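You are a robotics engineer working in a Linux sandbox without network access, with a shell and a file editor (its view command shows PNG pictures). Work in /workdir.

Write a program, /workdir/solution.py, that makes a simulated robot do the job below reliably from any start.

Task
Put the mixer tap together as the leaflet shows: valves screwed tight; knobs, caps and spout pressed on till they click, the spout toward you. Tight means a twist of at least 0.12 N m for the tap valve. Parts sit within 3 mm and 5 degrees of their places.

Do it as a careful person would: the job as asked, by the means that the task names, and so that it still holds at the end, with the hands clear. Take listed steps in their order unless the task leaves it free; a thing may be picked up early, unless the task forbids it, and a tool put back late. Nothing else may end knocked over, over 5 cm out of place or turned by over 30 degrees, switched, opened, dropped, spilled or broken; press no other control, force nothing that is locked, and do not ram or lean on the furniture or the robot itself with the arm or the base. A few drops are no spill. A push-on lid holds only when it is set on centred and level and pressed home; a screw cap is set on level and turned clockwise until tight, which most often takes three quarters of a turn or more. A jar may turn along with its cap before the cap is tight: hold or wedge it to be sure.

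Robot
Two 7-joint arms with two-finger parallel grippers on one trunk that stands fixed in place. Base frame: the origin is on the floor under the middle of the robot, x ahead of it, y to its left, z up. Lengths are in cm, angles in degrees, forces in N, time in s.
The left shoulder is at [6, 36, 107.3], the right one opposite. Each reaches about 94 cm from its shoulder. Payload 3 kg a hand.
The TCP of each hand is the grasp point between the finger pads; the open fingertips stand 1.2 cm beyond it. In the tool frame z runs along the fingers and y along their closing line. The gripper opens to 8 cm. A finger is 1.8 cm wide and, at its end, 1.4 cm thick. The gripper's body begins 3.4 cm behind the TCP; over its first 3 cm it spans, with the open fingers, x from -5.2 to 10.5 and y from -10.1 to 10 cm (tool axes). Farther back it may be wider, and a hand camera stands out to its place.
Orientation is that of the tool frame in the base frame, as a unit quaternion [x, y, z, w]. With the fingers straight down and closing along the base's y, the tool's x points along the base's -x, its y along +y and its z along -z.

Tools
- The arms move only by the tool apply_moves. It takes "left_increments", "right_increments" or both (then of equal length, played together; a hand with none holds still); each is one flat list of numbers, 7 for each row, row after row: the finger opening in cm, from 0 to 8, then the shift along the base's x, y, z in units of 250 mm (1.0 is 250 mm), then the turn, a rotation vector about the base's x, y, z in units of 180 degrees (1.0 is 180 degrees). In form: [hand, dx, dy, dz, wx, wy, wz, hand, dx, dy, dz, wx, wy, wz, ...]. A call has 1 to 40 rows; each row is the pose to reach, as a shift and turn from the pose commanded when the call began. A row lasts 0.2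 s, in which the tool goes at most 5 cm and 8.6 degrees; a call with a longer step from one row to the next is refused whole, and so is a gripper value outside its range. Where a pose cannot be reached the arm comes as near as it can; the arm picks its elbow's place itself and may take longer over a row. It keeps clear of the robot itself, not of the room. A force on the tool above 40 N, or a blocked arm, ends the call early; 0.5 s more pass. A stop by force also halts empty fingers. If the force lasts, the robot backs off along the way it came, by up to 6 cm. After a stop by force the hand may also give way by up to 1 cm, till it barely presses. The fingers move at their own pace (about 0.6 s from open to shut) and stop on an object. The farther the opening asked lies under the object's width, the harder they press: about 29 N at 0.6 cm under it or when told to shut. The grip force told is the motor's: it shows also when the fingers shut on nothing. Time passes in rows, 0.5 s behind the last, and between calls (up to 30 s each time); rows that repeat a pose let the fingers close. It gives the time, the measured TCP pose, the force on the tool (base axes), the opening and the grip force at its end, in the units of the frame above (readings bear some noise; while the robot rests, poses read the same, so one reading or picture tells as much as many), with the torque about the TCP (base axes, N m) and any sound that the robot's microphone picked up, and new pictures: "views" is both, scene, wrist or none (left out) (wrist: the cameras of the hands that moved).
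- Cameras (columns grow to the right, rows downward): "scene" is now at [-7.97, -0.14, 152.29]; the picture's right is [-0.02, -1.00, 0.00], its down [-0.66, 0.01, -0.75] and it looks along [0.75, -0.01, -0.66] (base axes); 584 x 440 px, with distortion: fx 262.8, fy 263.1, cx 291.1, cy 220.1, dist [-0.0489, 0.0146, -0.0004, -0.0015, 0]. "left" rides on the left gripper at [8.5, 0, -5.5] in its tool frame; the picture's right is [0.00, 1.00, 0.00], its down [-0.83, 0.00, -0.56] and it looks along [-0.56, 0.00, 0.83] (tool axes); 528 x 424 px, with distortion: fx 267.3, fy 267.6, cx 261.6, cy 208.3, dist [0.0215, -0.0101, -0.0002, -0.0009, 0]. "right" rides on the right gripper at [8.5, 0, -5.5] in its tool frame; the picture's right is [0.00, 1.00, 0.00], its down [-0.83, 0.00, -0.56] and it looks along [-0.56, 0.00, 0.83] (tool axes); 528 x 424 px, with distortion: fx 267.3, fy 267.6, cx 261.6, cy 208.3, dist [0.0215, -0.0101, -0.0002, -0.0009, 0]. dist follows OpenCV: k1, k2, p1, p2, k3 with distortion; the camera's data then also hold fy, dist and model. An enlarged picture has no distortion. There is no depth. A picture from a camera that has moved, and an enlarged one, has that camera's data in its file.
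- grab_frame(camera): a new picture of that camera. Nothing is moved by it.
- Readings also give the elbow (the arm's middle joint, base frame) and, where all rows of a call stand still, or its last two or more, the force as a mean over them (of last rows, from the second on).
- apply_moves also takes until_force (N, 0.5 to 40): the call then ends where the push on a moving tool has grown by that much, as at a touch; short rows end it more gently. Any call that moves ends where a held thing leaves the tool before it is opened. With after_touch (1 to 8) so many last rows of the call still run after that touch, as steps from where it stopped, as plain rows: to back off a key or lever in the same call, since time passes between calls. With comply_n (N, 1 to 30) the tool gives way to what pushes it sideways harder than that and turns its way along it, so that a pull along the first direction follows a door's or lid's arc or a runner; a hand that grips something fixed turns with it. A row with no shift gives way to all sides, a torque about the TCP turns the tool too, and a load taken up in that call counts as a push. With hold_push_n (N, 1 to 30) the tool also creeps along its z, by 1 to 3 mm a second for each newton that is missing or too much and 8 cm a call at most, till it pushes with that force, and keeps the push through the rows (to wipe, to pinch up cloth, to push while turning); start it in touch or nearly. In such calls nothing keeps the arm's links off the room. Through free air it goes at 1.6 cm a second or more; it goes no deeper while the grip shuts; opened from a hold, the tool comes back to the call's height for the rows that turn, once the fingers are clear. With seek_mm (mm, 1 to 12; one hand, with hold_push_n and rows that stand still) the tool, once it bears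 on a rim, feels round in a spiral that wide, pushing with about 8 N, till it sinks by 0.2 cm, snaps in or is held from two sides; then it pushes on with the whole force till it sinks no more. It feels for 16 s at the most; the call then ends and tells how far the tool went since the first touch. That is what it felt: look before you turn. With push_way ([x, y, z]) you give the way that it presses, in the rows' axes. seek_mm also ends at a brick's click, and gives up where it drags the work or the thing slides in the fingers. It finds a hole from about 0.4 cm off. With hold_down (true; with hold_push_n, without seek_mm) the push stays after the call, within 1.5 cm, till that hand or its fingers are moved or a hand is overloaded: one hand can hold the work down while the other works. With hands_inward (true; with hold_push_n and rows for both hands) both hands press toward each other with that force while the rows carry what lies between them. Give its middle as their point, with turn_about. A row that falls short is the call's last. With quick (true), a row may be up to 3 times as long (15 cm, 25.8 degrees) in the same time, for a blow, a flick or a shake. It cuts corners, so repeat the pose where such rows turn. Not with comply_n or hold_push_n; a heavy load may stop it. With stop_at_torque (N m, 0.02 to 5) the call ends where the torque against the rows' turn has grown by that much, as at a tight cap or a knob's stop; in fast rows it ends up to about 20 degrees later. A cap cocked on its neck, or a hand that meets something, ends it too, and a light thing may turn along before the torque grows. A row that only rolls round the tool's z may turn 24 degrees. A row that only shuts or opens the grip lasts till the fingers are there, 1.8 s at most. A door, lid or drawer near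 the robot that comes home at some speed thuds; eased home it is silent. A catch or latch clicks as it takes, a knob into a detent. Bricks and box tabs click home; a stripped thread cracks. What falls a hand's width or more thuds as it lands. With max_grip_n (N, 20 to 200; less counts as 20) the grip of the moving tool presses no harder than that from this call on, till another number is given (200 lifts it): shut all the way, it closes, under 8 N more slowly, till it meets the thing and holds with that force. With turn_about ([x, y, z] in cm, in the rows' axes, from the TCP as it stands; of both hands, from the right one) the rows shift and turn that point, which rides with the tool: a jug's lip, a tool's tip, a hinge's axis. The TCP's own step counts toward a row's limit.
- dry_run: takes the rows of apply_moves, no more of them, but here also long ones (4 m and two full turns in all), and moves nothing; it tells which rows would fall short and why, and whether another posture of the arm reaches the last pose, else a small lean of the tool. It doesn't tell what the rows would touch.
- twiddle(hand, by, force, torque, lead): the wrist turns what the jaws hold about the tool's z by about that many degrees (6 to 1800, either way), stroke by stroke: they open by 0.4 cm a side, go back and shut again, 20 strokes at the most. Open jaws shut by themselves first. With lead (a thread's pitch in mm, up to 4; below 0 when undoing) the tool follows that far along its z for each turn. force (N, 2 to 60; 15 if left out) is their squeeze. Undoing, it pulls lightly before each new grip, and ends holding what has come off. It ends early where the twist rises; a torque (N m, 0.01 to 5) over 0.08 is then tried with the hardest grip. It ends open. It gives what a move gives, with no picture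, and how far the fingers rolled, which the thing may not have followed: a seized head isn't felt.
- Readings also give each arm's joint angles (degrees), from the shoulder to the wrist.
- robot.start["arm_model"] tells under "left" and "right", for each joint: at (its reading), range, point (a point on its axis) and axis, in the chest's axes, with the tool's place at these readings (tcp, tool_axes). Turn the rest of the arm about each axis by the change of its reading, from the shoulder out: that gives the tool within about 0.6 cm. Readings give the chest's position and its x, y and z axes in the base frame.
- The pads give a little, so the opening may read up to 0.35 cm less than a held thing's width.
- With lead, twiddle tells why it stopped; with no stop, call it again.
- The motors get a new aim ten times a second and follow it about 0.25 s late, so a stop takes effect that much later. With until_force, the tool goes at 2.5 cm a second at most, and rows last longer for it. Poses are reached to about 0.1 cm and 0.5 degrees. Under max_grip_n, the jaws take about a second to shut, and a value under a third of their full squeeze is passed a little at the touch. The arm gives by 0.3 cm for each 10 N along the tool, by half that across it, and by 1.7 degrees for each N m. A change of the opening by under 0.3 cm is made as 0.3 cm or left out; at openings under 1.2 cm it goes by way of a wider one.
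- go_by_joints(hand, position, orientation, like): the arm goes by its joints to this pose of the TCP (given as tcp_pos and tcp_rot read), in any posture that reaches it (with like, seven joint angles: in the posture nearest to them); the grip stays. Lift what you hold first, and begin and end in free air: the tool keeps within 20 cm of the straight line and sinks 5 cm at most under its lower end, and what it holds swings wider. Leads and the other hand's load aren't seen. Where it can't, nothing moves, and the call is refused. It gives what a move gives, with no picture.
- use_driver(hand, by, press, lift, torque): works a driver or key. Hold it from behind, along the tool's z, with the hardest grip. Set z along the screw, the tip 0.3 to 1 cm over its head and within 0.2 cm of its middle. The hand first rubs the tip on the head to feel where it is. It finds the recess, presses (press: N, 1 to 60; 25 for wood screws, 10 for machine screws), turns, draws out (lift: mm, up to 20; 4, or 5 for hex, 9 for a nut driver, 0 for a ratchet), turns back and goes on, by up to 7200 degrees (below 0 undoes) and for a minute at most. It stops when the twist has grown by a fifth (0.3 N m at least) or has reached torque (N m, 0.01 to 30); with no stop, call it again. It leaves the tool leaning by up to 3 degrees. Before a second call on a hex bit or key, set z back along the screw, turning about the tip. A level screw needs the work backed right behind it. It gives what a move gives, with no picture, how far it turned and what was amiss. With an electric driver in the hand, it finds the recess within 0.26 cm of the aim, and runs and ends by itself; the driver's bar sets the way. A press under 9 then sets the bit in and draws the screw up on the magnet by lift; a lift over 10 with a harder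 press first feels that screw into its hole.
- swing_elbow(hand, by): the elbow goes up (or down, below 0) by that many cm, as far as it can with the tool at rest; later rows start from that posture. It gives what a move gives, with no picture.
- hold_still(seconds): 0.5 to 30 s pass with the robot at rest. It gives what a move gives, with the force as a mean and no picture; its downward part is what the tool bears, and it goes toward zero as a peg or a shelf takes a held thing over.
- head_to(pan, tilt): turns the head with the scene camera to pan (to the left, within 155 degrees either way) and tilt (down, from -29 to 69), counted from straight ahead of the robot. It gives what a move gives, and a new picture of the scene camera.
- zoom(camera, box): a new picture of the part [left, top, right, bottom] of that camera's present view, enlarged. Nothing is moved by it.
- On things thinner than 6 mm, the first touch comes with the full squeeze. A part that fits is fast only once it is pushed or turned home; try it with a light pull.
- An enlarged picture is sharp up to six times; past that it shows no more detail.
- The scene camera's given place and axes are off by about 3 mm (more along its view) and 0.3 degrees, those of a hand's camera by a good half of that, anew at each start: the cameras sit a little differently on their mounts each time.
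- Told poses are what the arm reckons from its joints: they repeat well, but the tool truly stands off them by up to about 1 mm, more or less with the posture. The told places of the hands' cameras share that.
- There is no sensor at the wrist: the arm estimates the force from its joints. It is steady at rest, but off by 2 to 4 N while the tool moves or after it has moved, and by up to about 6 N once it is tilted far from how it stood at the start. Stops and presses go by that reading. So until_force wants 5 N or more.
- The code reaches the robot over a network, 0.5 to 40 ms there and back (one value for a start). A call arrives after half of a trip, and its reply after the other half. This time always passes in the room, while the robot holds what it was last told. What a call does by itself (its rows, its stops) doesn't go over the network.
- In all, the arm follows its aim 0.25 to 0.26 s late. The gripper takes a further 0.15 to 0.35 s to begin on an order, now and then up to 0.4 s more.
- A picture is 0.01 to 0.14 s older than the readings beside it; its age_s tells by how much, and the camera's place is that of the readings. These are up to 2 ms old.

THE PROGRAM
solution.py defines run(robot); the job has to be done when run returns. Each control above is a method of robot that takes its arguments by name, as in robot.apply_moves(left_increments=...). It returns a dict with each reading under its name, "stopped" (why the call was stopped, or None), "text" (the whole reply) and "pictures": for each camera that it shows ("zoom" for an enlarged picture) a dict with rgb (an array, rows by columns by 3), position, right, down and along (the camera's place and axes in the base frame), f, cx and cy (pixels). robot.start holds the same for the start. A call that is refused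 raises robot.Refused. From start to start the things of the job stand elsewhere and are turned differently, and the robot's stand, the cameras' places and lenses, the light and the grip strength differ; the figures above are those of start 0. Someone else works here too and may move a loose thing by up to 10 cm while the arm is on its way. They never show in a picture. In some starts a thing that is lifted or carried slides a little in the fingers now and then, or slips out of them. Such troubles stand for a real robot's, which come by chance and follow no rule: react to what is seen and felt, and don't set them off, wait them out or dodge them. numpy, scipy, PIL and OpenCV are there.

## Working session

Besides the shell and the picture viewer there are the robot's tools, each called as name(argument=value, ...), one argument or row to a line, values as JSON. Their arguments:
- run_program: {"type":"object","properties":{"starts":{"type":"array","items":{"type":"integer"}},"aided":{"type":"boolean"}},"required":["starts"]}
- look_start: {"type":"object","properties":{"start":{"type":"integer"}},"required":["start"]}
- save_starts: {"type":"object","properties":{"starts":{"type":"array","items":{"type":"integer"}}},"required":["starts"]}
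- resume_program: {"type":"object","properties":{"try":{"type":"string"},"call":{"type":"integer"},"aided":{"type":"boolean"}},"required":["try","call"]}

Start 0 reads:
time_s: 0.0
left_tcp_pos: [60.69, 25.49, 109.75]
left_tcp_rot: [0.002, 1.0, 0.001, 0.0]
left_wrist_force: [0.0, 0.0, 0.0]
left_torque: [0.0, 0.0, 0.0]
left_opening: 8.01
left_grip_force: 0.0
left_joint angles: [8.6, 0.5, 2.3, 114.0, -0.1, 65.5, 10.8]
left_elbow: [14.39, 34.39, 138.8]
right_tcp_pos: [60.98, -32.57, 109.87]
right_tcp_rot: [0.0, 1.0, 0.0, 0.0]
right_wrist_force: [0.0, 0.0, 0.0]
right_torque: [0.0, 0.0, 0.0]
right_opening: 8.01
right_grip_force: 0.1
right_joint angles: [3.0, -0.6, 0.6, 115.0, 0.0, 65.6, 3.6]
right_elbow: [13.91, -35.5, 139.02]
chest position: [-0.0, -0.01, 107.3]
chest axes: [[1.0, -0.0004, 0.0], [0.0004, 1.0, 0.0], [0.0, 0.0, 1.0]]
head pan, tilt: [-0.9, 41.0]
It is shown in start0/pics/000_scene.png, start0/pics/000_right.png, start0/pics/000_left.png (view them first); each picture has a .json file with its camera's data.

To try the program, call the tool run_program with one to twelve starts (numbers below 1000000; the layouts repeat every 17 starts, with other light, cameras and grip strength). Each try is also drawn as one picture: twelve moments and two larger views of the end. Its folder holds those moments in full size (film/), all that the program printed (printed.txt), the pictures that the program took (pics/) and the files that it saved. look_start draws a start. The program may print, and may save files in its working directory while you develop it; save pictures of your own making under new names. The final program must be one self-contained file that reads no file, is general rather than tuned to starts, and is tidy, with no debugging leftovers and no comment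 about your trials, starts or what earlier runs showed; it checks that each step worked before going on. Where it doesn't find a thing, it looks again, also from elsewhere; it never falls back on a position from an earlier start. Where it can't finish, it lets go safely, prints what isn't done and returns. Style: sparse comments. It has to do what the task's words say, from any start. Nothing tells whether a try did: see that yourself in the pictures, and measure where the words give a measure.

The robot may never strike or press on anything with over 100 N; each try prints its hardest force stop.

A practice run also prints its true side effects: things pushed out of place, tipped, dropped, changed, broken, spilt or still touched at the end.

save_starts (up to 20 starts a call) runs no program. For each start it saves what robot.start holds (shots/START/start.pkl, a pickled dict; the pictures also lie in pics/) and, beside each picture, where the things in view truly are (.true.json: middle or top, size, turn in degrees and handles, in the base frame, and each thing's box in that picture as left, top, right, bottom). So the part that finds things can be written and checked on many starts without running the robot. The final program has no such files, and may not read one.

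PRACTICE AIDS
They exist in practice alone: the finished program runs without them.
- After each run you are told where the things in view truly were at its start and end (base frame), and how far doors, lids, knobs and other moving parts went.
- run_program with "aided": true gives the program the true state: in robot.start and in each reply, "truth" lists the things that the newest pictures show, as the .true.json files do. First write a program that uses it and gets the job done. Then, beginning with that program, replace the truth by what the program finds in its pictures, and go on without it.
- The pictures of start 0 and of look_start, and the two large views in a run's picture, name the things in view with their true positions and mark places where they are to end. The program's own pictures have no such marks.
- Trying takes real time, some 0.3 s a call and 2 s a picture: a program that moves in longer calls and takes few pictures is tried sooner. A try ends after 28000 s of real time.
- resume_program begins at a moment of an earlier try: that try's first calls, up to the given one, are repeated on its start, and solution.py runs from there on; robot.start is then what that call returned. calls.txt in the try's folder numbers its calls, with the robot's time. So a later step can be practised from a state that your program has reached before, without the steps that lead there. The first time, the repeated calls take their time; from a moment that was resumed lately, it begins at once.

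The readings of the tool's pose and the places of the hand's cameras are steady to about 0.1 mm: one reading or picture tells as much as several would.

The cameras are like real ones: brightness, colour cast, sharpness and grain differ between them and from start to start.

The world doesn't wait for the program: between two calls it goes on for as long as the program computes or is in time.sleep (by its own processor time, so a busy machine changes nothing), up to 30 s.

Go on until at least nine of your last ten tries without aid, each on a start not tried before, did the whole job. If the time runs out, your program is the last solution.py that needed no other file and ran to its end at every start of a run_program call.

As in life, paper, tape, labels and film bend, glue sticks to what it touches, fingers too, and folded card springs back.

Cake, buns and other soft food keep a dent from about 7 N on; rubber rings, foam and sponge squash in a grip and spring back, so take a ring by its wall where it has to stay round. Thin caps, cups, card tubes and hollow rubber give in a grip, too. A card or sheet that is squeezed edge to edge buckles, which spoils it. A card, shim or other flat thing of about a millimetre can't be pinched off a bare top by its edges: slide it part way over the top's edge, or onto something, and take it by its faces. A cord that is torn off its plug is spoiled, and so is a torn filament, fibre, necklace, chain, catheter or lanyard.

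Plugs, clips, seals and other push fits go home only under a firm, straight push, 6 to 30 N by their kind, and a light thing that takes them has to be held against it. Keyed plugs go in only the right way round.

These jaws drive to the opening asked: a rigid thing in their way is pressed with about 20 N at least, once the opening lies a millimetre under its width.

```bash
cd /workdir; ls -laR . | head -50; cat start0/pics/*.json; nproc; python3 -V; pip list 2>/dev/null | head -50
```

```text
.:
total 16
drwxr-xr-x  4 agent agent 4096 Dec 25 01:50 .
drwxr-xr-x 22 root  root  4096 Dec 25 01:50 ..
drwxr-xr-x  2 agent agent 4096 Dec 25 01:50 pics
drwxr-xr-x  3 agent agent 4096 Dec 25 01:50 start0

./pics:
total 8
drwxr-xr-x 2 agent agent 4096 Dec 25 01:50 .
drwxr-xr-x 4 agent agent 4096 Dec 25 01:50 ..

./start0:
total 12
drwxr-xr-x 3 agent agent 4096 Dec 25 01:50 .
drwxr-xr-x 4 agent agent 4096 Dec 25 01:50 ..
drwxr-xr-x 2 agent agent 4096 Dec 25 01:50 pics

./start0/pics:
total 1016
drwxr-xr-x 2 agent agent   4096 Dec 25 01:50 .
drwxr-xr-x 3 agent agent   4096 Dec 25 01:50 ..
-rw-r--r-- 1 agent agent    274 Jan  1  1970 000_left.json
-rw-r--r-- 1 agent agent 326257 Jan  1  1970 000_left.png
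-rw-r--r-- 1 agent agent    272 Jan  1  1970 000_right.json
-rw-r--r-- 1 agent agent 345836 Jan  1  1970 000_right.png
-rw-r--r-- 1 agent agent    277 Jan  1  1970 000_scene.json
-rw-r--r-- 1 agent agent 343557 Jan  1  1970 000_scene.png
{"position": [52.19, 25.57, 115.29], "right": [0.0045, 1.0, 0.0027], "down": [0.8252, -0.0052, 0.5649], "along": [0.5649, -0.0003, -0.8252], "f": 267.3, "cx": 261.6, "cy": 208.3, "fy": 267.6, "dist": [0.0215, -0.0101, -0.0002, -0.0009, 0], "model": "radial", "age_s": 0.024}{"position": [52.53, -32.63, 115.41], "right": [0.002, 1.0, 0.0009], "down": [0.8258, -0.0022, 0.564], "along": [0.564, -0.0004, -0.8258], "f": 267.3, "cx": 261.6, "cy": 208.3, "fy": 267.6, "dist": [0.0215, -0.0101, -0.0002, -0.0009, 0], "model": "radial", "age_s": 0.022}{"position": [-7.97, -0.14, 152.29], "right": [-0.0165, -0.9999, 0.0], "down": [-0.6561, 0.0108, -0.7546], "along": [0.7545, -0.0124, -0.6562], "f": 262.8, "cx": 291.1, "cy": 220.1, "fy": 263.1, "dist": [-0.0489, 0.0146, -0.0004, -0.0015, 0], "model": "radial", "age_s": 0.043}2
Python 3.13.15
```

View /workdir/start0/pics/000_scene.png

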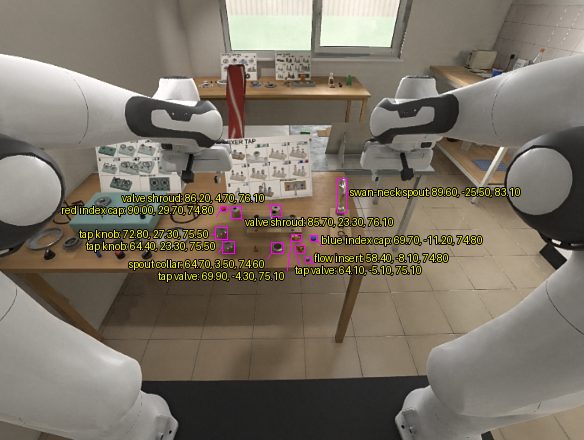

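View /workdir/start0/pics/000_right.png

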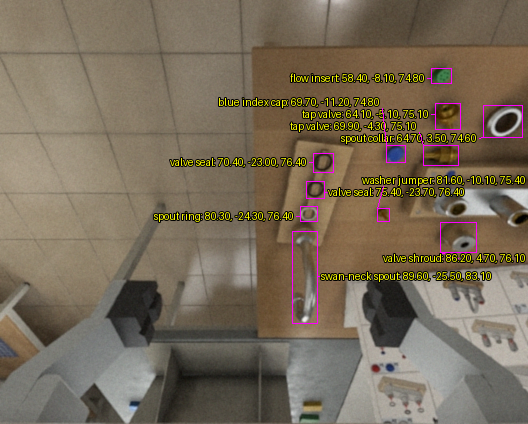

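View /workdir/start0/pics/000_left.png

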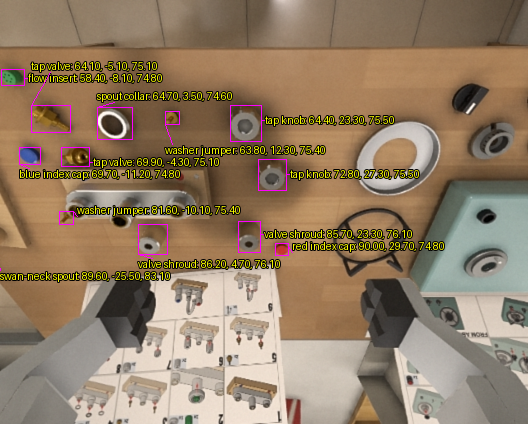

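save_starts(
  starts=[0,1,2,3,4,5,6,7,8,9,10,11,12,13,14,15,16],
)

```text
shots/0: start.pkl, pics/000_scene.true.json, pics/000_right.true.json, pics/000_left.true.json
shots/1: start.pkl, pics/000_scene.true.json, pics/000_right.true.json, pics/000_left.true.json
shots/2: start.pkl, pics/000_scene.true.json, pics/000_right.true.json, pics/000_left.true.json
shots/3: start.pkl, pics/000_scene.true.json, pics/000_right.true.json, pics/000_left.true.json
shots/4: start.pkl, pics/000_scene.true.json, pics/000_right.true.json, pics/000_left.true.json
shots/5: start.pkl, pics/000_scene.true.json, pics/000_right.true.json, pics/000_left.true.json
shots/6: start.pkl, pics/000_scene.true.json, pics/000_right.true.json, pics/000_left.true.json
shots/7: start.pkl, pics/000_scene.true.json, pics/000_right.true.json, pics/000_left.true.json
shots/8: start.pkl, pics/000_scene.true.json, pics/000_right.true.json, pics/000_left.true.json
shots/9: start.pkl, pics/000_scene.true.json, pics/000_right.true.json, pics/000_left.true.json
shots/10: start.pkl, pics/000_scene.true.json, pics/000_right.true.json, pics/000_left.true.json
shots/11: start.pkl, pics/000_scene.true.json, pics/000_right.true.json, pics/000_left.true.json
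shots/12: start.pkl, pics/000_scene.true.json, pics/000_right.true.json, pics/000_left.true.json
shots/13: start.pkl, pics/000_scene.true.json, pics/000_right.true.json, pics/000_left.true.json
shots/14: start.pkl, pics/000_scene.true.json, pics/000_right.true.json, pics/000_left.true.json
shots/15: start.pkl, pics/000_scene.true.json, pics/000_right.true.json, pics/000_left.true.json
shots/16: start.pkl, pics/000_scene.true.json, pics/000_right.true.json, pics/000_left.true.json
```

```bash
cd /workdir; cat > solution.py <<'E'
import numpy as np
from PIL import Image
def run(robot):
    print(robot.start.keys())
    print({k:v for k,v in robot.start.items() if k!='pictures'})
    r=robot.zoom(camera='scene',box=[215,125,325,207])
    print(r.keys(), r['text'])
    r=robot.zoom(camera='scene',box=[200,180,370,280])
    r=robot.zoom(camera='left',box=[0,60,300,290])
    r=robot.zoom(camera='right',box=[260,110,528,340])
E
```

```text
(no output)
```

run_program(
  starts=[0],
  aided=true,
)

```text
start 0: the program ran to its end; ended at 0 s after 4 calls; force stops 0; side effects: none; picture: runs/002_start0/film.png
truly, at the start (base frame, cm): valve seal middle [70.4, -23.0, 76.4], turned 173.0 degrees; valve seal middle [75.4, -23.7, 76.4], turned 173.0 degrees; spout ring middle [80.3, -24.3, 76.4], turned 173.0 degrees; spout collar middle [64.7, 3.5, 74.6], turned 126.0 degrees; flow insert middle [58.4, -8.1, 74.8], turned 17.0 degrees; washer jumper middle [63.8, 12.3, 75.4], turned 37.0 degrees; valve shroud middle [85.7, 23.3, 76.1], turned 55.0 degrees; washer jumper middle [81.6, -10.1, 75.4], turned 25.0 degrees; valve shroud middle [86.2, 4.7, 76.1], turned 147.0 degrees; tap valve middle [64.1, -5.1, 75.1], turned 39.0 degrees; tap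 knob middle [72.8, 27.3, 75.5], turned 81.0 degrees; red index cap middle [90.0, 29.7, 74.8], turned 1.0 degrees; tap valve middle [69.9, -4.3, 75.1], turned -83.0 degrees; tap knob middle [64.4, 23.3, 75.5], turned -144.0 degrees; blue index cap middle [69.7, -11.2, 74.8], turned -70.0 degrees; swan-neck spout middle [89.6, -25.5, 83.1], turned 83.0 degrees
truly, at the end (base frame, cm): valve seal middle [70.4, -23.0, 76.4], turned 173.0 degrees; valve seal middle [75.4, -23.7, 76.4], turned 173.0 degrees; spout ring middle [80.3, -24.3, 76.4], turned 173.0 degrees; spout collar middle [64.7, 3.5, 74.6], turned 126.0 degrees; flow insert middle [58.4, -8.1, 74.8], turned 17.0 degrees; washer jumper middle [63.8, 12.3, 75.4], turned 37.0 degrees; valve shroud middle [85.7, 23.3, 76.1], turned 55.0 degrees; washer jumper middle [81.6, -10.1, 75.4], turned 25.0 degrees; valve shroud middle [86.2, 4.7, 76.1], turned 147.0 degrees; tap valve middle [64.1, -5.1, 75.1], turned 39.0 degrees; tap knob middle [72.8, 27.3, 75.5], turned 81.0 degrees; red index cap middle [90.0, 29.7, 74.8], turned 1.0 degrees; tap valve middle [69.9, -4.3, 75.1], turned -83.0 degrees; tap knob middle [64.4, 23.3, 75.5], turned -144.0 degrees; blue index cap middle [69.7, -11.2, 74.8], turned -70.0 degrees; swan-neck spout middle [89.6, -25.5, 83.1], turned 83.0 degrees
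me': 'tap valve', 'centre': [64.1, -5.1, 75.1], 'size': [3.0, 3.0, 4.5], 'yaw': 39.0, 'tilt': 108, 'foot_top_z': [72.9, 77.2]}, {'name': 'tap knob', 'centre': [72.8, 27.3, 75.5], 'size': [4.5, 4.5, 3.1], 'yaw': 81.0, 'tilt': 0, 'foot_top_z': [74.0, 77.1]}, {'name': 'red index cap', 'centre': [90.0, 29.7, 74.8], 'size': [2.6, 2.6, 1.5], 'yaw': 1.0, 'tilt': 0, 'foot_top_z': [74.0, 75.5]}, {'name': 'tap valve', 'centre': [69.9, -4.3, 75.1], 'size': [3.0, 3.0, 4.5], 'yaw': -83.0, 'tilt': 108, 'foot_top_z': [72.9, 77.2]}, {'name': 'tap knob', 'centre': [64.4, 23.3, 75.5], 'size': [4.5, 4.5, 3.1], 'yaw': -144.0, 'tilt': 0, 'foot_top_z': [74.0, 77.1]}, {'name': 'blue index cap', 'centre': [69.7, -11.2, 74.8], 'size': [2.6, 2.6, 1.5], 'yaw': -70.0, 'tilt': 0, 'foot_top_z': [74.0, 75.5]}, {'name': 'swan-neck spout', 'centre': [89.6, -25.5, 83.1], 'size': [3.0, 11.6, 15.5], 'yaw': 83.0, 'tilt': 2, 'foot_top_z': [75.2, 91.0]}], 'arm_model': {'left': {'at': [8.57, 0.45, 2.3, 114.01, -0.12, 65.51, 10.76], 'range': [[-164.0, 164.0], [-99.0, 99.0], [-164.0, 164.0], [6.0, 174.0], [-164.0, 164.0], [-33.0, 179.0], [-209.0, 119.0]], 'point': [[6.0, 36.0, 0.0], [6.0, 36.0, 0.0], [6.25, 35.96, 31.6], [14.35, 34.41, 31.53], [52.03, 27.16, 23.14], [52.03, 27.16, 23.14], [60.68, 25.51, 12.45]], 'axis': [[0.0, 0.0, -1.0], [0.1491, 0.9888, 0.0], [-0.0078, 0.0012, -1.0], [0.1887, 0.982, -0.0003], [-0.8939, 0.1719, 0.4141], [0.1895, 0.9819, 0.0016], [-0.0008, -0.0015, 1.0]], 'slides': [False, False, False, False, False, False, False], 'tcp': [60.68, 25.53, 2.45], 'tool_axes': [[-1.0, 0.003, -0.0008], [0.003, 1.0, 0.0015], [0.0008, 0.0015, -1.0]]}, 'right': {'at': [3.04, -0.56, 0.55, 115.03, 0.01, 65.55, 3.61], 'range': [[-164.0, 164.0], [-99.0, 99.0], [-164.0, 164.0], [6.0, 174.0], [-164.0, 164.0],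 [-33.0, 179.0], [-209.0, 119.0]], 'point': [[6.0, -36.0, 0.0], [6.0, -36.0, 0.0], [5.69, -36.02, 31.6], [13.93, -35.5, 31.68], [52.22, -33.09, 23.28], [52.22, -33.09, 23.28], [61.0, -32.54, 12.57]], 'axis': [[0.0, 0.0, 1.0], [-0.0531, 0.9986, 0.0], [-0.0097, -0.0005, 1.0], [-0.0627, 0.998, -0.0001], [0.9083, 0.0571, -0.4143], [-0.0627, 0.998, 0.0001], [-0.0005, 0.0, -1.0]], 'slides': [False, False, False, False, False, False, False], 'tcp': [60.99, -32.54, 2.57], 'tool_axes': [[-1.0, 0.0003, 0.0005], [0.0003, 1.0, 0.0], [-0.0005, 0.0, -1.0]]}}}
dict_keys(['stopped', 'text', '5.27 times; it has an f, cx and cy of its own', 'truth', 'pictures']) 5.27 times; it has an f, cx and cy of its own
```

```bash
cd /workdir; ls -R runs | head -50; cat runs/002_start0/printed.txt | head -c 6000; echo; cat shots/0/pics/000_scene.true.json; echo; cat runs/002_start0/calls.txt
```

```text
runs:
002_start0

runs/002_start0:
calls.txt
film
film.png
pics
printed.txt
solution.py

runs/002_start0/film:
00_0s.png
01_0s.png
02_0s.png
03_0s.png
04_0s.png
05_0s.png
06_0s.png
07_0s.png
08_0s.png
09_0s.png
10_0s.png
11_0s.png

runs/002_start0/pics:
000_left.json
000_left.png
000_right.json
000_right.png
000_scene.json
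000_scene.png
001_zoom.json
001_zoom.png
002_zoom.json
002_zoom.png
003_zoom.json
003_zoom.png
004_zoom.json
004_zoom.png
dict_keys(['stopped', 'text', 'time_s', 'left_tcp_pos', 'left_tcp_rot', 'left_wrist_force', 'left_torque', 'left_opening', 'left_grip_force', 'left_joint angles', 'left_elbow', 'right_tcp_pos', 'right_tcp_rot', 'right_wrist_force', 'right_torque', 'right_opening', 'right_grip_force', 'right_joint angles', 'right_elbow', 'chest position', 'chest axes', 'head pan, tilt', 'truth', 'pictures', 'arm_model'])
{'stopped': None, 'text': 'time_s: 0.0\nleft_tcp_pos: [60.69, 25.49, 109.75]\nleft_tcp_rot: [0.002, 1.0, 0.001, 0.0]\nleft_wrist_force: [0.0, 0.0, 0.0]\nleft_torque: [0.0, 0.0, 0.0]\nleft_opening: 8.01\nleft_grip_force: 0.0\nleft_joint angles: [8.6, 0.5, 2.3, 114.0, -0.1, 65.5, 10.8]\nleft_elbow: [14.39, 34.39, 138.8]\nright_tcp_pos: [60.98, -32.57, 109.87]\nright_tcp_rot: [0.0, 1.0, 0.0, 0.0]\nright_wrist_force: [0.0, 0.0, 0.0]\nright_torque: [0.0, 0.0, 0.0]\nright_opening: 8.01\nright_grip_force: 0.1\nright_joint angles: [3.0, -0.6, 0.6, 115.0, 0.0, 65.6, 3.6]\nright_elbow: [13.91, -35.5, 139.02]\nchest position: [-0.0, -0.01, 107.3]\nchest axes: [[1.0, -0.0004, 0.0], [0.0004, 1.0, 0.0], [0.0, 0.0, 1.0]]\nhead pan, tilt: [-0.9, 41.0]', 'time_s': 0.0, 'left_tcp_pos': [60.69, 25.49, 109.75], 'left_tcp_rot': [0.002, 1.0, 0.001, 0.0], 'left_wrist_force': [0.0, 0.0, 0.0], 'left_torque': [0.0, 0.0, 0.0], 'left_opening': 8.01, 'left_grip_force': 0.0, 'left_joint angles': [8.6, 0.5, 2.3, 114.0, -0.1, 65.5, 10.8], 'left_elbow': [14.39, 34.39, 138.8], 'right_tcp_pos': [60.98, -32.57, 109.87], 'right_tcp_rot': [0.0, 1.0, 0.0, 0.0], 'right_wrist_force': [0.0, 0.0, 0.0], 'right_torque': [0.0, 0.0, 0.0], 'right_opening': 8.01, 'right_grip_force': 0.1, 'right_joint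 angles': [3.0, -0.6, 0.6, 115.0, 0.0, 65.6, 3.6], 'right_elbow': [13.91, -35.5, 139.02], 'chest position': [-0.0, -0.01, 107.3], 'chest axes': [[1.0, -0.0004, 0.0], [0.0004, 1.0, 0.0], [0.0, 0.0, 1.0]], 'head pan, tilt': [-0.9, 41.0], 'truth': [{'name': 'valve seal', 'centre': [70.4, -23.0, 76.4], 'size': [3.0, 3.0, 0.4], 'yaw': 173.0, 'tilt': 0, 'foot_top_z': [76.2, 76.6]}, {'name': 'valve seal', 'centre': [75.4, -23.7, 76.4], 'size': [3.0, 3.0, 0.4], 'yaw': 173.0, 'tilt': 0, 'foot_top_z': [76.2, 76.6]}, {'name': 'spout ring', 'centre': [80.3, -24.3, 76.4], 'size': [3.0, 3.0, 0.4], 'yaw': 173.0, 'tilt': 0, 'foot_top_z': [76.2, 76.6]}, {'name': 'spout collar', 'centre': [64.7, 3.5, 74.6], 'size': [4.6, 4.6, 1.3], 'yaw': 126.0, 'tilt': 0, 'foot_top_z': [74.0, 75.3]}, {'name': 'flow insert', 'centre': [58.4, -8.1, 74.8], 'size': [1.8, 1.8, 1.6], 'yaw': 17.0, 'tilt': 0, 'foot_top_z': [74.0, 75.6]}, {'name': 'washer jumper', 'centre': [63.8, 12.3, 75.4], 'size': [1.7, 1.7, 2.9], 'yaw': 37.0, 'tilt': 0, 'foot_top_z': [74.0, 76.9]}, {'name': 'valve shroud', 'centre': [85.7, 23.3, 76.1], 'size': [4.2, 4.2, 4.2], 'yaw': 55.0, 'tilt': 0, 'foot_top_z': [74.0, 78.2]}, {'name': 'washer jumper', 'centre': [81.6, -10.1, 75.4], 'size': [1.7, 1.7, 2.9], 'yaw': 25.0, 'tilt': 0, 'foot_top_z': [74.0, 76.9]}, {'name': 'valve shroud', 'centre': [86.2, 4.7, 76.1], 'size': [4.2, 4.2, 4.2], 'yaw': 147.0, 'tilt': 0, 'foot_top_z': [74.0, 78.2]}, {'name': 'tap valve', 'centre': [64.1, -5.1, 75.1], 'size': [3.0, 3.0, 4.5], 'yaw': 39.0, 'tilt': 108, 'foot_top_z': [72.9, 77.2]}, {'name': 'tap knob', 'centre': [72.8, 27.3, 75.5], 'size': [4.5, 4.5, 3.1], 'yaw': 81.0, 'tilt': 0, 'foot_top_z': [74.0, 77.1]}, {'name': 'red index cap', 'centre': [90.0, 29.7, 74.8], 'size': [2.6, 2.6, 1.5], 'yaw': 1.0, 'tilt':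 0, 'foot_top_z': [74.0, 75.5]}, {'name': 'tap valve', 'centre': [69.9, -4.3, 75.1], 'size': [3.0, 3.0, 4.5], 'yaw': -83.0, 'tilt': 108, 'foot_top_z': [72.9, 77.2]}, {'name': 'tap knob', 'centre': [64.4, 23.3, 75.5], 'size': [4.5, 4.5, 3.1], 'yaw': -144.0, 'tilt': 0, 'foot_top_z': [74.0, 77.1]}, {'name': 'blue index cap', 'centre': [69.7, -11.2, 74.8], 'size': [2.6, 2.6, 1.5], 'yaw': -70.0, 'tilt': 0, 'foot_top_z': [74.0, 75.5]}, {'name': 'swan-neck spout', 'centre': [89.6, -25.5, 83.1], 'size': [3.0, 11.6, 15.5], 'yaw': 83.0, 'tilt': 2, 'foot_top_z': [75.2, 91.0]}], 'arm_model': {'left': {'at': [8.57, 0.45, 2.3, 114.01, -0.12, 65.51, 10.76], 'range': [[-164.0, 164.0], [-99.0, 99.0], [-164.0, 164.0], [6.0, 174.0], [-164.0, 164.0], [-33.0, 179.0], [-209.0, 119.0]], 'point': [[6.0, 36.0, 0.0], [6.0, 36.0, 0.0], [6.25, 35.96, 31.6], [14.35, 34.41, 31.53], [52.03, 27.16, 23.14], [52.03, 27.16, 23.14], [60.68, 25.51, 12.45]], 'axis': [[0.0, 0.0, -1.0], [0.1491, 0.9888, 0.0], [-0.0078, 0.0012, -1.0], [0.1887, 0.982, -0.0003], [-0.8939, 0.1719, 0.4141], [0.1895, 0.9819, 0.0016], [-0.0008, -0.0015, 1.0]], 'slides': [False, False, False, False, False, False, False], 'tcp': [60.68, 25.53, 2.45], 'tool_axes': [[-1.0, 0.003, -0.0008], [0.003, 1.0, 0.0015], [0.0008, 0.0015, -1.0]]}, 'right': {'at': [3.04, -0.56, 0.55, 115.03, 0.01, 65.55, 3.61], 'range': [[-164.0, 164.0], [-99.0, 99.0], [-164.0, 164.0], [6.0, 174.0], [-164.0, 164.0], [-33.0, 179.0], [-209.0, 119.0]], 'point': [[6.0, -36.0, 0.0], [6.0, -36.0, 0.0], [5.69, -36.02, 31.6], [13.93, -35.5, 31.68], [52.22, -33.09, 23.28], [52.22, -33.09, 23.28], [61.0, -32.54, 12.57]], 'axis': [[0.0, 0.0, 1.0], [-0.0531, 0.9986, 0.0], [-0.0097, -0.0005, 1.0], [-0.0627, 0.998, -0.0001], [0.9083, 0.0571, -0.4143], [-0.0627, 0.998, 0.0001], [-0.0005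, 0.0, -1.0]], 'slides': [False, False, False, False, False, False, False], 'tcp': [60.99, -32.54, 2.57], 'tool_axes': [[-1.0, 0.0003, 0.0005], [0.0003, 1.0, 0.0], [-0.0005, 0.0, -1.0]]}}}
dict_keys(['stopped', 'text', '5.27 times; it has an f, cx and cy of its own', 'truth', 'pictures']) 5.27 times; it has an f, cx and cy of its own

{"time_s": 0.0, "things": [{"name": "valve seal", "centre": [70.4, -23.0, 76.4], "size": [3.0, 3.0, 0.4], "yaw": 173.0, "tilt": 0, "foot_top_z": [76.2, 76.6]}, {"name": "valve seal", "centre": [75.4, -23.7, 76.4], "size": [3.0, 3.0, 0.4], "yaw": 173.0, "tilt": 0, "foot_top_z": [76.2, 76.6]}, {"name": "spout ring", "centre": [80.3, -24.3, 76.4], "size": [3.0, 3.0, 0.4], "yaw": 173.0, "tilt": 0, "foot_top_z": [76.2, 76.6]}, {"name": "spout collar", "centre": [64.7, 3.5, 74.6], "size": [4.6, 4.6, 1.3], "yaw": 126.0, "tilt": 0, "foot_top_z": [74.0, 75.3], "box": [271, 242, 283, 253]}, {"name": "flow insert", "centre": [58.4, -8.1, 74.8], "size": [1.8, 1.8, 1.6], "yaw": 17.0, "tilt": 0, "foot_top_z": [74.0, 75.6], "box": [305, 256, 310, 262]}, {"name": "washer jumper", "centre": [63.8, 12.3, 75.4], "size": [1.7, 1.7, 2.9], "yaw": 37.0, "tilt": 0, "foot_top_z": [74.0, 76.9]}, {"name": "valve shroud", "centre": [85.7, 23.3, 76.1], "size": [4.2, 4.2, 4.2], "yaw": 55.0, "tilt": 0, "foot_top_z": [74.0, 78.2], "box": [231, 206, 241, 218]}, {"name": "washer jumper", "centre": [81.6, -10.1, 75.4], "size": [1.7, 1.7, 2.9], "yaw": 25.0, "tilt": 0, "foot_top_z": [74.0, 76.9]}, {"name": "valve shroud", "centre": [86.2, 4.7, 76.1], "size": [4.2, 4.2, 4.2], "yaw": 147.0, "tilt": 0, "foot_top_z": [74.0, 78.2], "box": [271, 205, 281, 216]}, {"name": "tap valve", "centre": [64.1, -5.1, 75.1], "size": [3.0, 3.0, 4.5], "yaw": 39.0, "tilt": 108, "foot_top_z": [72.9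, 77.2], "box": [295, 245, 304, 253]}, {"name": "tap knob", "centre": [72.8, 27.3, 75.5], "size": [4.5, 4.5, 3.1], "yaw": 81.0, "tilt": 0, "foot_top_z": [74.0, 77.1], "box": [215, 227, 227, 239]}, {"name": "red index cap", "centre": [90.0, 29.7, 74.8], "size": [2.6, 2.6, 1.5], "yaw": 1.0, "tilt": 0, "foot_top_z": [74.0, 75.5], "box": [220, 206, 226, 211]}, {"name": "tap valve", "centre": [69.9, -4.3, 75.1], "size": [3.0, 3.0, 4.5], "yaw": -83.0, "tilt": 108, "foot_top_z": [72.9, 77.2], "box": [291, 234, 301, 241]}, {"name": "tap knob", "centre": [64.4, 23.3, 75.5], "size": [4.5, 4.5, 3.1], "yaw": -144.0, "tilt": 0, "foot_top_z": [74.0, 77.1], "box": [222, 241, 234, 253]}, {"name": "blue index cap", "centre": [69.7, -11.2, 74.8], "size": [2.6, 2.6, 1.5], "yaw": -70.0, "tilt": 0, "foot_top_z": [74.0, 75.5], "box": [310, 235, 317, 241]}, {"name": "swan-neck spout", "centre": [89.6, -25.5, 83.1], "size": [3.0, 11.6, 15.5], "yaw": 83.0, "tilt": 2, "foot_top_z": [75.2, 91.0], "box": [337, 178, 346, 212]}]}
1 0.0 s zoom
2 0.1 s zoom
3 0.1 s zoom
4 0.1 s zoom
```

View /workdir/runs/002_start0/pics/001_zoom.png

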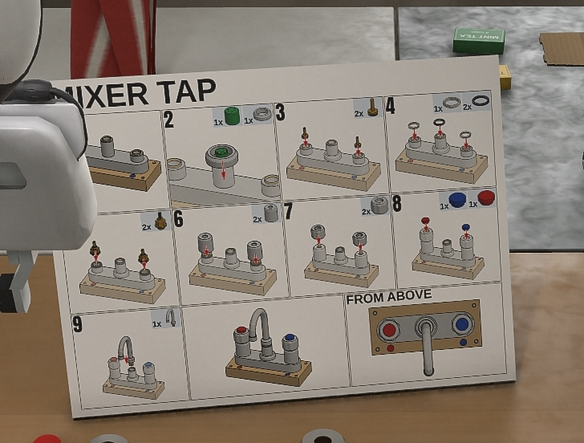

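View /workdir/runs/002_start0/pics/002_zoom.png

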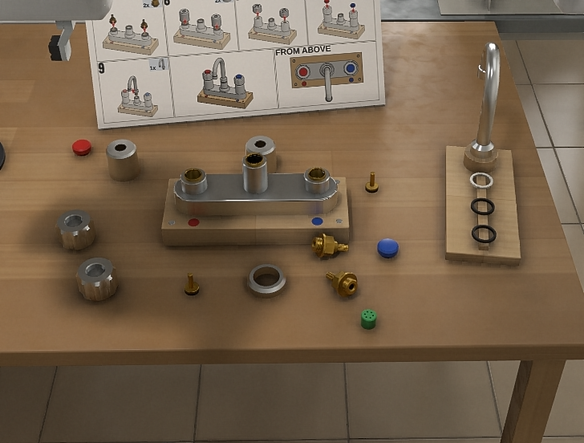

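View /workdir/runs/002_start0/pics/003_zoom.png

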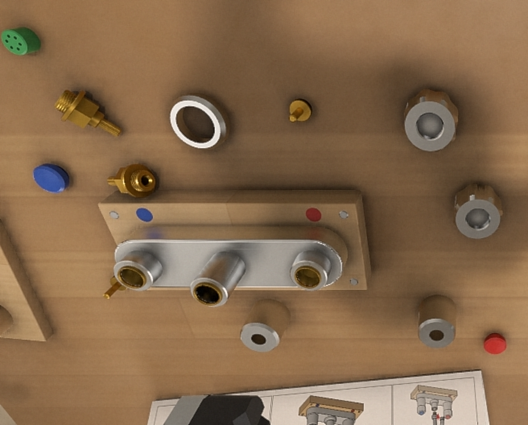

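View /workdir/runs/002_start0/pics/004_zoom.png

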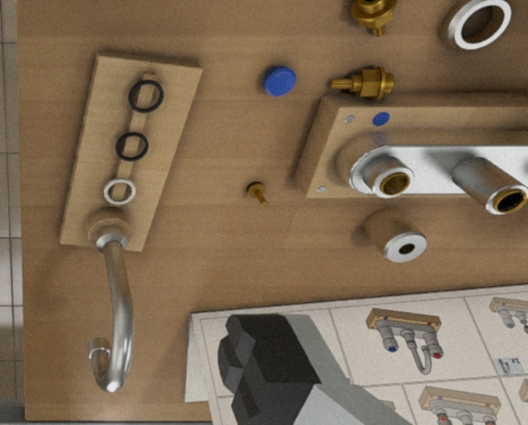

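View /workdir/runs/002_start0/film.png

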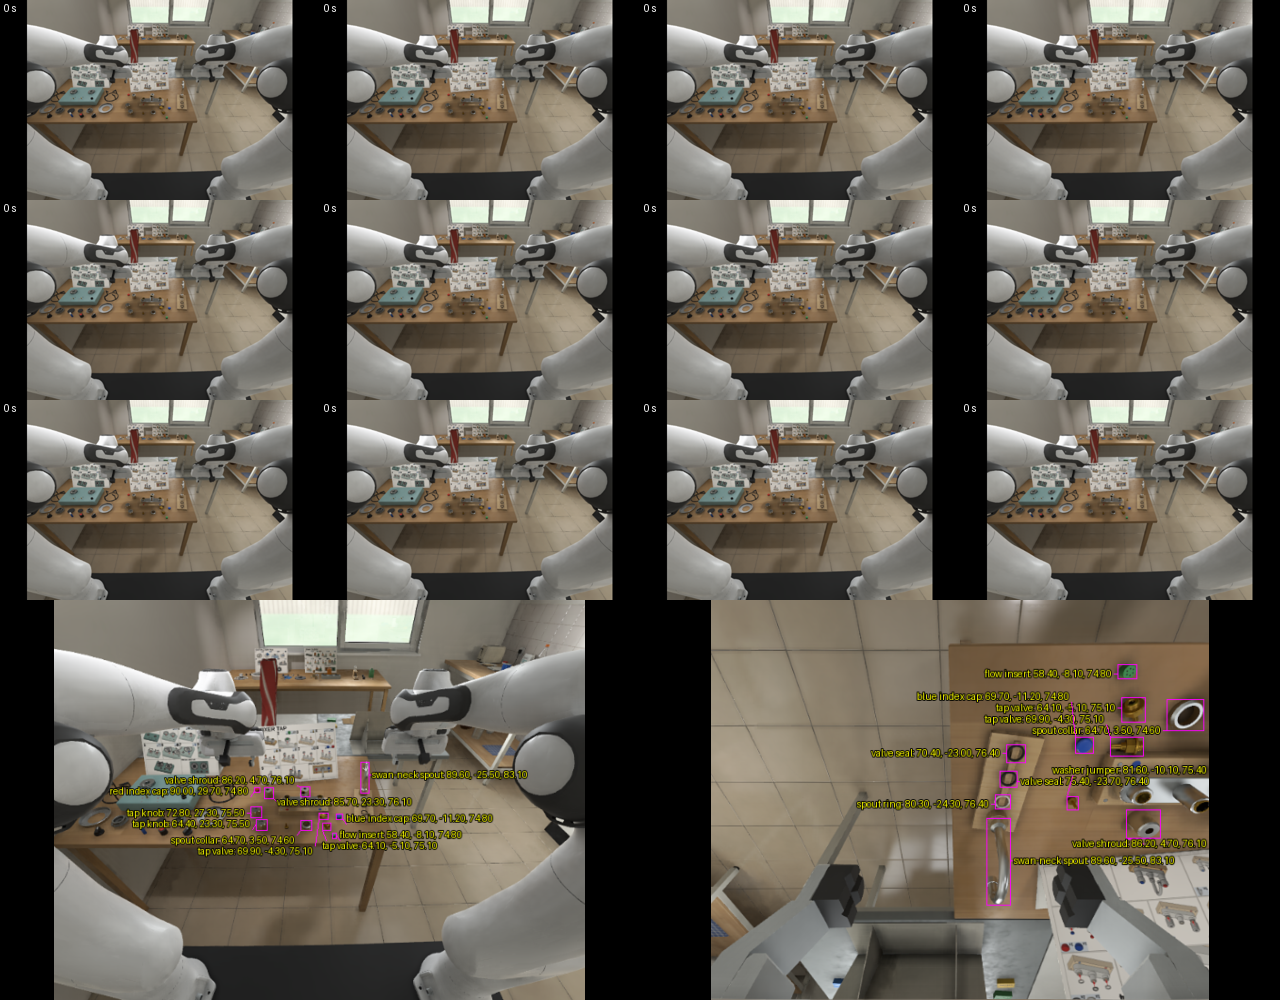

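```bash
cd /workdir; cat > ov.py <<'E'
import pickle, json, numpy as np
from PIL import Image
ims=[]
for s in range(17):
    d=pickle.load(open(f'shots/{s}/start.pkl','rb'))
    print('start',s,d['left_tcp_pos'],d['right_tcp_pos'],d['head pan, tilt'],d['chest position'], d['pictures']['scene']['position'], [ (k,v['rgb'].shape,v['f']) for k,v in d['pictures'].items()])
    t=json.load(open(f'shots/{s}/pics/000_scene.true.json'))['things']
    for x in t: print('   ',x['name'],x['centre'],x['size'],x['yaw'],x['tilt'])
E
python3 ov.py > ov.txt; grep start ov.txt; wc ov.txt; sed -n 18,90p ov.txt
```

```text
start 0 [60.69, 25.49, 109.75] [60.98, -32.57, 109.87] [-0.9, 41.0] [-0.0, -0.01, 107.3] [-7.9700e+00 -1.4000e-01  1.5229e+02] [('scene', (440, 584, 3), 262.8), ('right', (424, 528, 3), 267.3), ('left', (424, 528, 3), 267.3)]
start 1 [45.29, 33.31, 108.13] [52.72, -13.49, 111.67] [2.3, 50.3] [0.01, -0.0, 107.31] [ -8.74   0.31 150.97] [('scene', (440, 584, 3), 257.6), ('right', (424, 528, 3), 267.3), ('left', (424, 528, 3), 267.3)]
start 2 [55.65, 26.65, 108.17] [50.3, -24.11, 109.4] [8.0, 43.4] [0.01, 0.01, 107.31] [ -8.23   1.14 151.93] [('scene', (440, 584, 3), 243.8), ('right', (424, 528, 3), 267.3), ('left', (424, 528, 3), 267.3)]
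start 3 [56.51, 15.21, 104.68] [42.49, -32.99, 102.55] [-10.4, 49.9] [0.0, -0.0, 107.31] [ -8.82  -1.39 151.03] [('scene', (440, 584, 3), 269.5), ('right', (424, 528, 3), 267.3), ('left', (424, 528, 3), 267.3)]
start 4 [56.33, 31.99, 103.68] [61.99, -20.2, 108.71] [5.9, 42.3] [0.02, 0.01, 107.3] [ -8.1    0.86 152.1 ] [('scene', (440, 584, 3), 285.9), ('right', (424, 528, 3), 267.3), ('left', (424, 528, 3), 267.3)]
start 5 [60.5, 27.28, 103.15] [64.26, -14.45, 104.87] [9.8, 44.0] [0.0, 0.01, 107.28] [ -8.31   1.4  151.84] [('scene', (440, 584, 3), 244.7), ('right', (424, 528, 3), 267.3), ('left', (424, 528, 3), 267.3)]
start 6 [45.64, 24.4, 103.39] [48.78, -22.63, 105.03] [4.9, 42.7] [-0.0, 0.0, 107.29] [ -8.13   0.71 152.03] [('scene', (440, 584, 3), 262.8), ('right', (424, 528, 3), 267.3), ('left', (424, 528, 3), 267.3)]
start 7 [55.72, 20.02, 103.59] [57.2, -23.04, 112.23] [6.3, 44.1] [0.01, 0.01, 107.31] [ -8.24   0.9  151.82] [('scene', (440, 584, 3), 256.5), ('right', (424, 528, 3), 267.3), ('left', (424, 528, 3), 267.3)]
start 8 [66.82, 13.23, 104.38] [48.44, -26.03, 102.27] [-0.9, 42.9] [0.03, 0.0, 107.3] [-8.11e+00 -1.30e-01  1.52e+02] [('scene', (440, 584, 3), 278.4), ('right', (424, 528, 3), 267.3), ('left', (424, 528, 3), 267.3)]
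start 9 [55.84, 13.28, 104.21] [53.8, -25.92, 112.73] [-6.0, 41.9] [-0.01, -0.01, 107.3] [ -8.08  -0.87 152.16] [('scene', (440, 584, 3), 249.6), ('right', (424, 528, 3), 267.3), ('left', (424, 528, 3), 267.3)]
start 10 [58.84, 34.62, 110.53] [55.77, -13.33, 107.17] [5.3, 51.2] [-0.03, -0.0, 107.3] [ -8.84   0.7  150.85] [('scene', (440, 584, 3), 283.1), ('right', (424, 528, 3), 267.3), ('left', (424, 528, 3), 267.3)]
start 11 [55.57, 22.18, 103.13] [63.15, -29.64, 103.62] [6.7, 43.5] [0.01, 0.01, 107.29] [ -8.21   0.97 151.91] [('scene', (440, 584, 3), 282.8), ('right', (424, 528, 3), 267.3), ('left', (424, 528, 3), 267.3)]
start 12 [43.49, 32.61, 102.86] [66.47, -12.39, 104.37] [10.5, 43.0] [0.02, 0.02, 107.28] [ -8.26   1.51 151.99] [('scene', (440, 584, 3), 265.8), ('right', (424, 528, 3), 267.3), ('left', (424, 528, 3), 267.3)]
start 13 [52.24, 33.2, 105.6] [68.22, -10.55, 108.04] [4.7, 47.4] [-0.0, -0.02, 107.29] [ -8.49   0.65 151.37] [('scene', (440, 584, 3), 271.6), ('right', (424, 528, 3), 267.3), ('left', (424, 528, 3), 267.3)]
start 14 [55.33, 35.11, 106.07] [53.71, -14.43, 112.71] [8.8, 49.2] [0.01, 0.01, 107.3] [ -8.72   1.19 151.12] [('scene', (440, 584, 3), 300.0), ('right', (424, 528, 3), 267.3), ('left', (424, 528, 3), 267.3)]
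start 15 [45.81, 28.54, 107.39] [63.89, -15.39, 108.74] [4.9, 46.9] [-0.0, 0.01, 107.31] [ -8.46   0.68 151.44] [('scene', (440, 584, 3), 283.7), ('right', (424, 528, 3), 267.3), ('left', (424, 528, 3), 267.3)]
start 16 [58.12, 22.21, 106.34] [51.07, -16.71, 109.3] [9.0, 43.1] [0.0, -0.01, 107.3] [ -8.22   1.29 151.99] [('scene', (440, 584, 3), 293.6), ('right', (424, 528, 3), 267.3), ('left', (424, 528, 3), 267.3)]
  289  3297 19788 ov.txt
start 1 [45.29, 33.31, 108.13] [52.72, -13.49, 111.67] [2.3, 50.3] [0.01, -0.0, 107.31] [ -8.74   0.31 150.97] [('scene', (440, 584, 3), 257.6), ('right', (424, 528, 3), 267.3), ('left', (424, 528, 3), 267.3)]
    valve seal [42.0, 0.1, 76.4] [3.0, 3.0, 0.4] 130.0 0
    valve seal [45.2, -3.8, 76.4] [3.0, 3.0, 0.4] 130.0 0
    spout ring [48.4, -7.6, 76.4] [3.0, 3.0, 0.4] 130.0 0
    spout collar [75.6, 37.1, 74.6] [4.6, 4.6, 1.3] 81.0 0
    flow insert [59.5, 28.4, 74.8] [1.8, 1.8, 1.6] -46.0 0
    washer jumper [48.4, 20.5, 75.4] [1.7, 1.7, 2.9] 71.0 0
    valve shroud [81.1, 21.7, 76.1] [4.2, 4.2, 4.2] 27.0 0
    washer jumper [45.9, 13.3, 75.4] [1.7, 1.7, 2.9] 34.0 0
    valve shroud [62.9, 4.8, 76.1] [4.2, 4.2, 4.2] -102.0 0
    tap valve [72.3, 13.2, 75.1] [3.0, 3.0, 4.5] 175.0 108
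    tap knob [84.4, 30.6, 75.5] [4.5, 4.5, 3.1] -158.0 0
    red index cap [81.2, 43.6, 74.8] [2.6, 2.6, 1.5] 61.0 0
    tap valve [57.8, 34.7, 75.1] [3.0, 3.0, 4.5] 139.0 108
    tap knob [76.2, 51.5, 75.5] [4.5, 4.5, 3.1] -109.0 0
    blue index cap [36.2, 7.2, 74.8] [2.6, 2.6, 1.5] 101.0 0
    swan-neck spout [54.4, -14.7, 83.1] [3.0, 11.6, 15.5] 40.0 2
start 2 [55.65, 26.65, 108.17] [50.3, -24.11, 109.4] [8.0, 43.4] [0.01, 0.01, 107.31] [ -8.23   1.14 151.93] [('scene', (440, 584, 3), 243.8), ('right', (424, 528, 3), 267.3), ('left', (424, 528, 3), 267.3)]
    valve seal [64.2, -21.8, 76.4] [3.0, 3.0, 0.4] -173.0 0
    valve seal [69.1, -21.2, 76.4] [3.0, 3.0, 0.4] -173.0 0
    spout ring [74.1, -20.7, 76.4] [3.0, 3.0, 0.4] -173.0 0
    spout collar [62.9, 4.1, 74.6] [4.6, 4.6, 1.3] 173.0 0
    flow insert [57.4, 9.0, 74.8] [1.8, 1.8, 1.6] -22.0 0
    washer jumper [63.1, 20.1, 75.4] [1.7, 1.7, 2.9] -178.0 0
    valve shroud [85.4, 24.2, 76.1] [4.2, 4.2, 4.2] 155.0 0
    washer jumper [61.4, -9.8, 75.4] [1.7, 1.7, 2.9] 179.0 0
    valve shroud [64.7, -4.1, 76.1] [4.2, 4.2, 4.2] -80.0 0
    tap valve [66.2, 13.4, 75.1] [3.0, 3.0, 4.5] 180.0 108
    tap knob [84.2, 39.4, 75.5] [4.5, 4.5, 3.1] 173.0 0
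    red index cap [74.1, 29.4, 74.8] [2.6, 2.6, 1.5] 27.0 0
    tap valve [73.0, -8.0, 75.1] [3.0, 3.0, 4.5] -13.0 108
    tap knob [67.1, 35.4, 75.5] [4.5, 4.5, 3.1] -85.0 0
    blue index cap [87.7, -5.4, 74.8] [2.6, 2.6, 1.5] -157.0 0
    swan-neck spout [83.3, -19.6, 83.1] [3.0, 11.6, 15.5] 97.0 2
start 3 [56.51, 15.21, 104.68] [42.49, -32.99, 102.55] [-10.4, 49.9] [0.0, -0.0, 107.31] [ -8.82  -1.39 151.03] [('scene', (440, 584, 3), 269.5), ('right', (424, 528, 3), 267.3), ('left', (424, 528, 3), 267.3)]
    valve seal [34.4, -7.0, 76.4] [3.0, 3.0, 0.4] 98.0 0
    valve seal [35.1, -11.9, 76.4] [3.0, 3.0, 0.4] 98.0 0
    spout ring [35.9, -16.9, 76.4] [3.0, 3.0, 0.4] 98.0 0
    spout collar [54.4, 4.4, 74.6] [4.6, 4.6, 1.3] -101.0 0
    flow insert [44.0, -3.6, 74.8] [1.8, 1.8, 1.6] -95.0 0
    washer jumper [46.7, 9.0, 75.4] [1.7, 1.7, 2.9] -101.0 0
    valve shroud [70.6, -17.7, 76.1] [4.2, 4.2, 4.2] 30.0 0
    washer jumper [55.0, -14.8, 75.4] [1.7, 1.7, 2.9] -48.0 0
    valve shroud [55.9, -21.7, 76.1] [4.2, 4.2, 4.2] -100.0 0
    tap valve [63.5, -20.3, 75.1] [3.0, 3.0, 4.5] -103.0 108
    tap knob [90.7, -16.9, 75.5] [4.5, 4.5, 3.1] -125.0 0
    red index cap [84.1, -1.3, 74.8] [2.6, 2.6, 1.5] -137.0 0
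    tap valve [46.3, -19.0, 75.1] [3.0, 3.0, 4.5] -23.0 108
    tap knob [80.5, 9.9, 75.5] [4.5, 4.5, 3.1] 57.0 0
    blue index cap [48.1, -12.9, 74.8] [2.6, 2.6, 1.5] -59.0 0
    swan-neck spout [37.2, -26.1, 83.1] [3.0, 11.6, 15.5] 8.0 2
start 4 [56.33, 31.99, 103.68] [61.99, -20.2, 108.71] [5.9, 42.3] [0.02, 0.01, 107.3] [ -8.1    0.86 152.1 ] [('scene', (440, 584, 3), 285.9), ('right', (424, 528, 3), 267.3), ('left', (424, 528, 3), 267.3)]
    valve seal [75.8, -24.3, 76.4] [3.0, 3.0, 0.4] 171.0 0
    valve seal [80.7, -25.1, 76.4] [3.0, 3.0, 0.4] 171.0 0
    spout ring [85.7, -25.9, 76.4] [3.0, 3.0, 0.4] 171.0 0
    spout collar [73.5, 21.7, 74.6] [4.6, 4.6, 1.3] -116.0 0
    flow insert [79.8, 24.4, 74.8] [1.8, 1.8, 1.6] -170.0 0
    washer jumper [84.6, -8.0, 75.4] [1.7, 1.7, 2.9] -14.0 0
    valve shroud [80.5, 18.6, 76.1] [4.2, 4.2, 4.2] -92.0 0
    washer jumper [72.8, -14.3, 75.4] [1.7, 1.7, 2.9] 174.0 0
    valve shroud [88.5, 10.2, 76.1] [4.2, 4.2, 4.2] -9.0 0
    tap valve [84.5, 30.5, 75.1] [3.0, 3.0, 4.5] -117.0 108
    tap knob [62.8, 13.4, 75.5] [4.5, 4.5, 3.1] 17.0 0
    red index cap [65.2, 24.0, 74.8] [2.6, 2.6, 1.5] -82.0 0
    tap valve [67.7, 2.6, 75.1] [3.0, 3.0, 4.5] 134.0 108
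    tap knob [69.8, 30.6, 75.5] [4.5, 4.5, 3.1] 42.0 0
    blue index cap [78.3, -11.2, 74.8] [2.6, 2.6, 1.5] -15.0 0
    swan-neck spout [94.8, -27.4, 83.1] [3.0, 11.6, 15.5] 81.0 2
start 5 [60.5, 27.28, 103.15] [64.26, -14.45, 104.87] [9.8, 44.0] [0.0, 0.01, 107.28] [ -8.31   1.4  151.84] [('scene', (440, 584, 3), 244.7), ('right', (424, 528, 3), 267.3), ('left', (424, 528, 3), 267.3)]
    valve seal [72.2, -17.1, 76.4] [3.0, 3.0, 0.4] 165.0 0
    valve seal [77.0, -18.3, 76.4] [3.0, 3.0, 0.4] 165.0 0
    spout ring [81.9, -19.6, 76.4] [3.0, 3.0, 0.4] 165.0 0
    spout collar [66.0, 12.6, 74.6] [4.6, 4.6, 1.3] 93.0 0
```

```bash
cd /workdir; mkdir -p tmp; python3 -c "
import pickle, numpy as np
from PIL import Image
for k,rng in enumerate([range(1,7),range(7,13),range(13,17)]):
    W=Image.new('RGB',(584*3,440*2))
    for i,s in enumerate(rng):
        d=pickle.load(open(f'shots/{s}/start.pkl','rb'))
        W.paste(Image.fromarray(d['pictures']['scene']['rgb']),(584*(i%3),440*(i//3)))
    W.save(f'tmp/sc{k}.png')
print(d['pictures']['scene'].keys())
"
```

```text
dict_keys(['position', 'right', 'down', 'along', 'f', 'cx', 'cy', 'fy', 'dist', 'model', 'age_s', 'rgb'])
```

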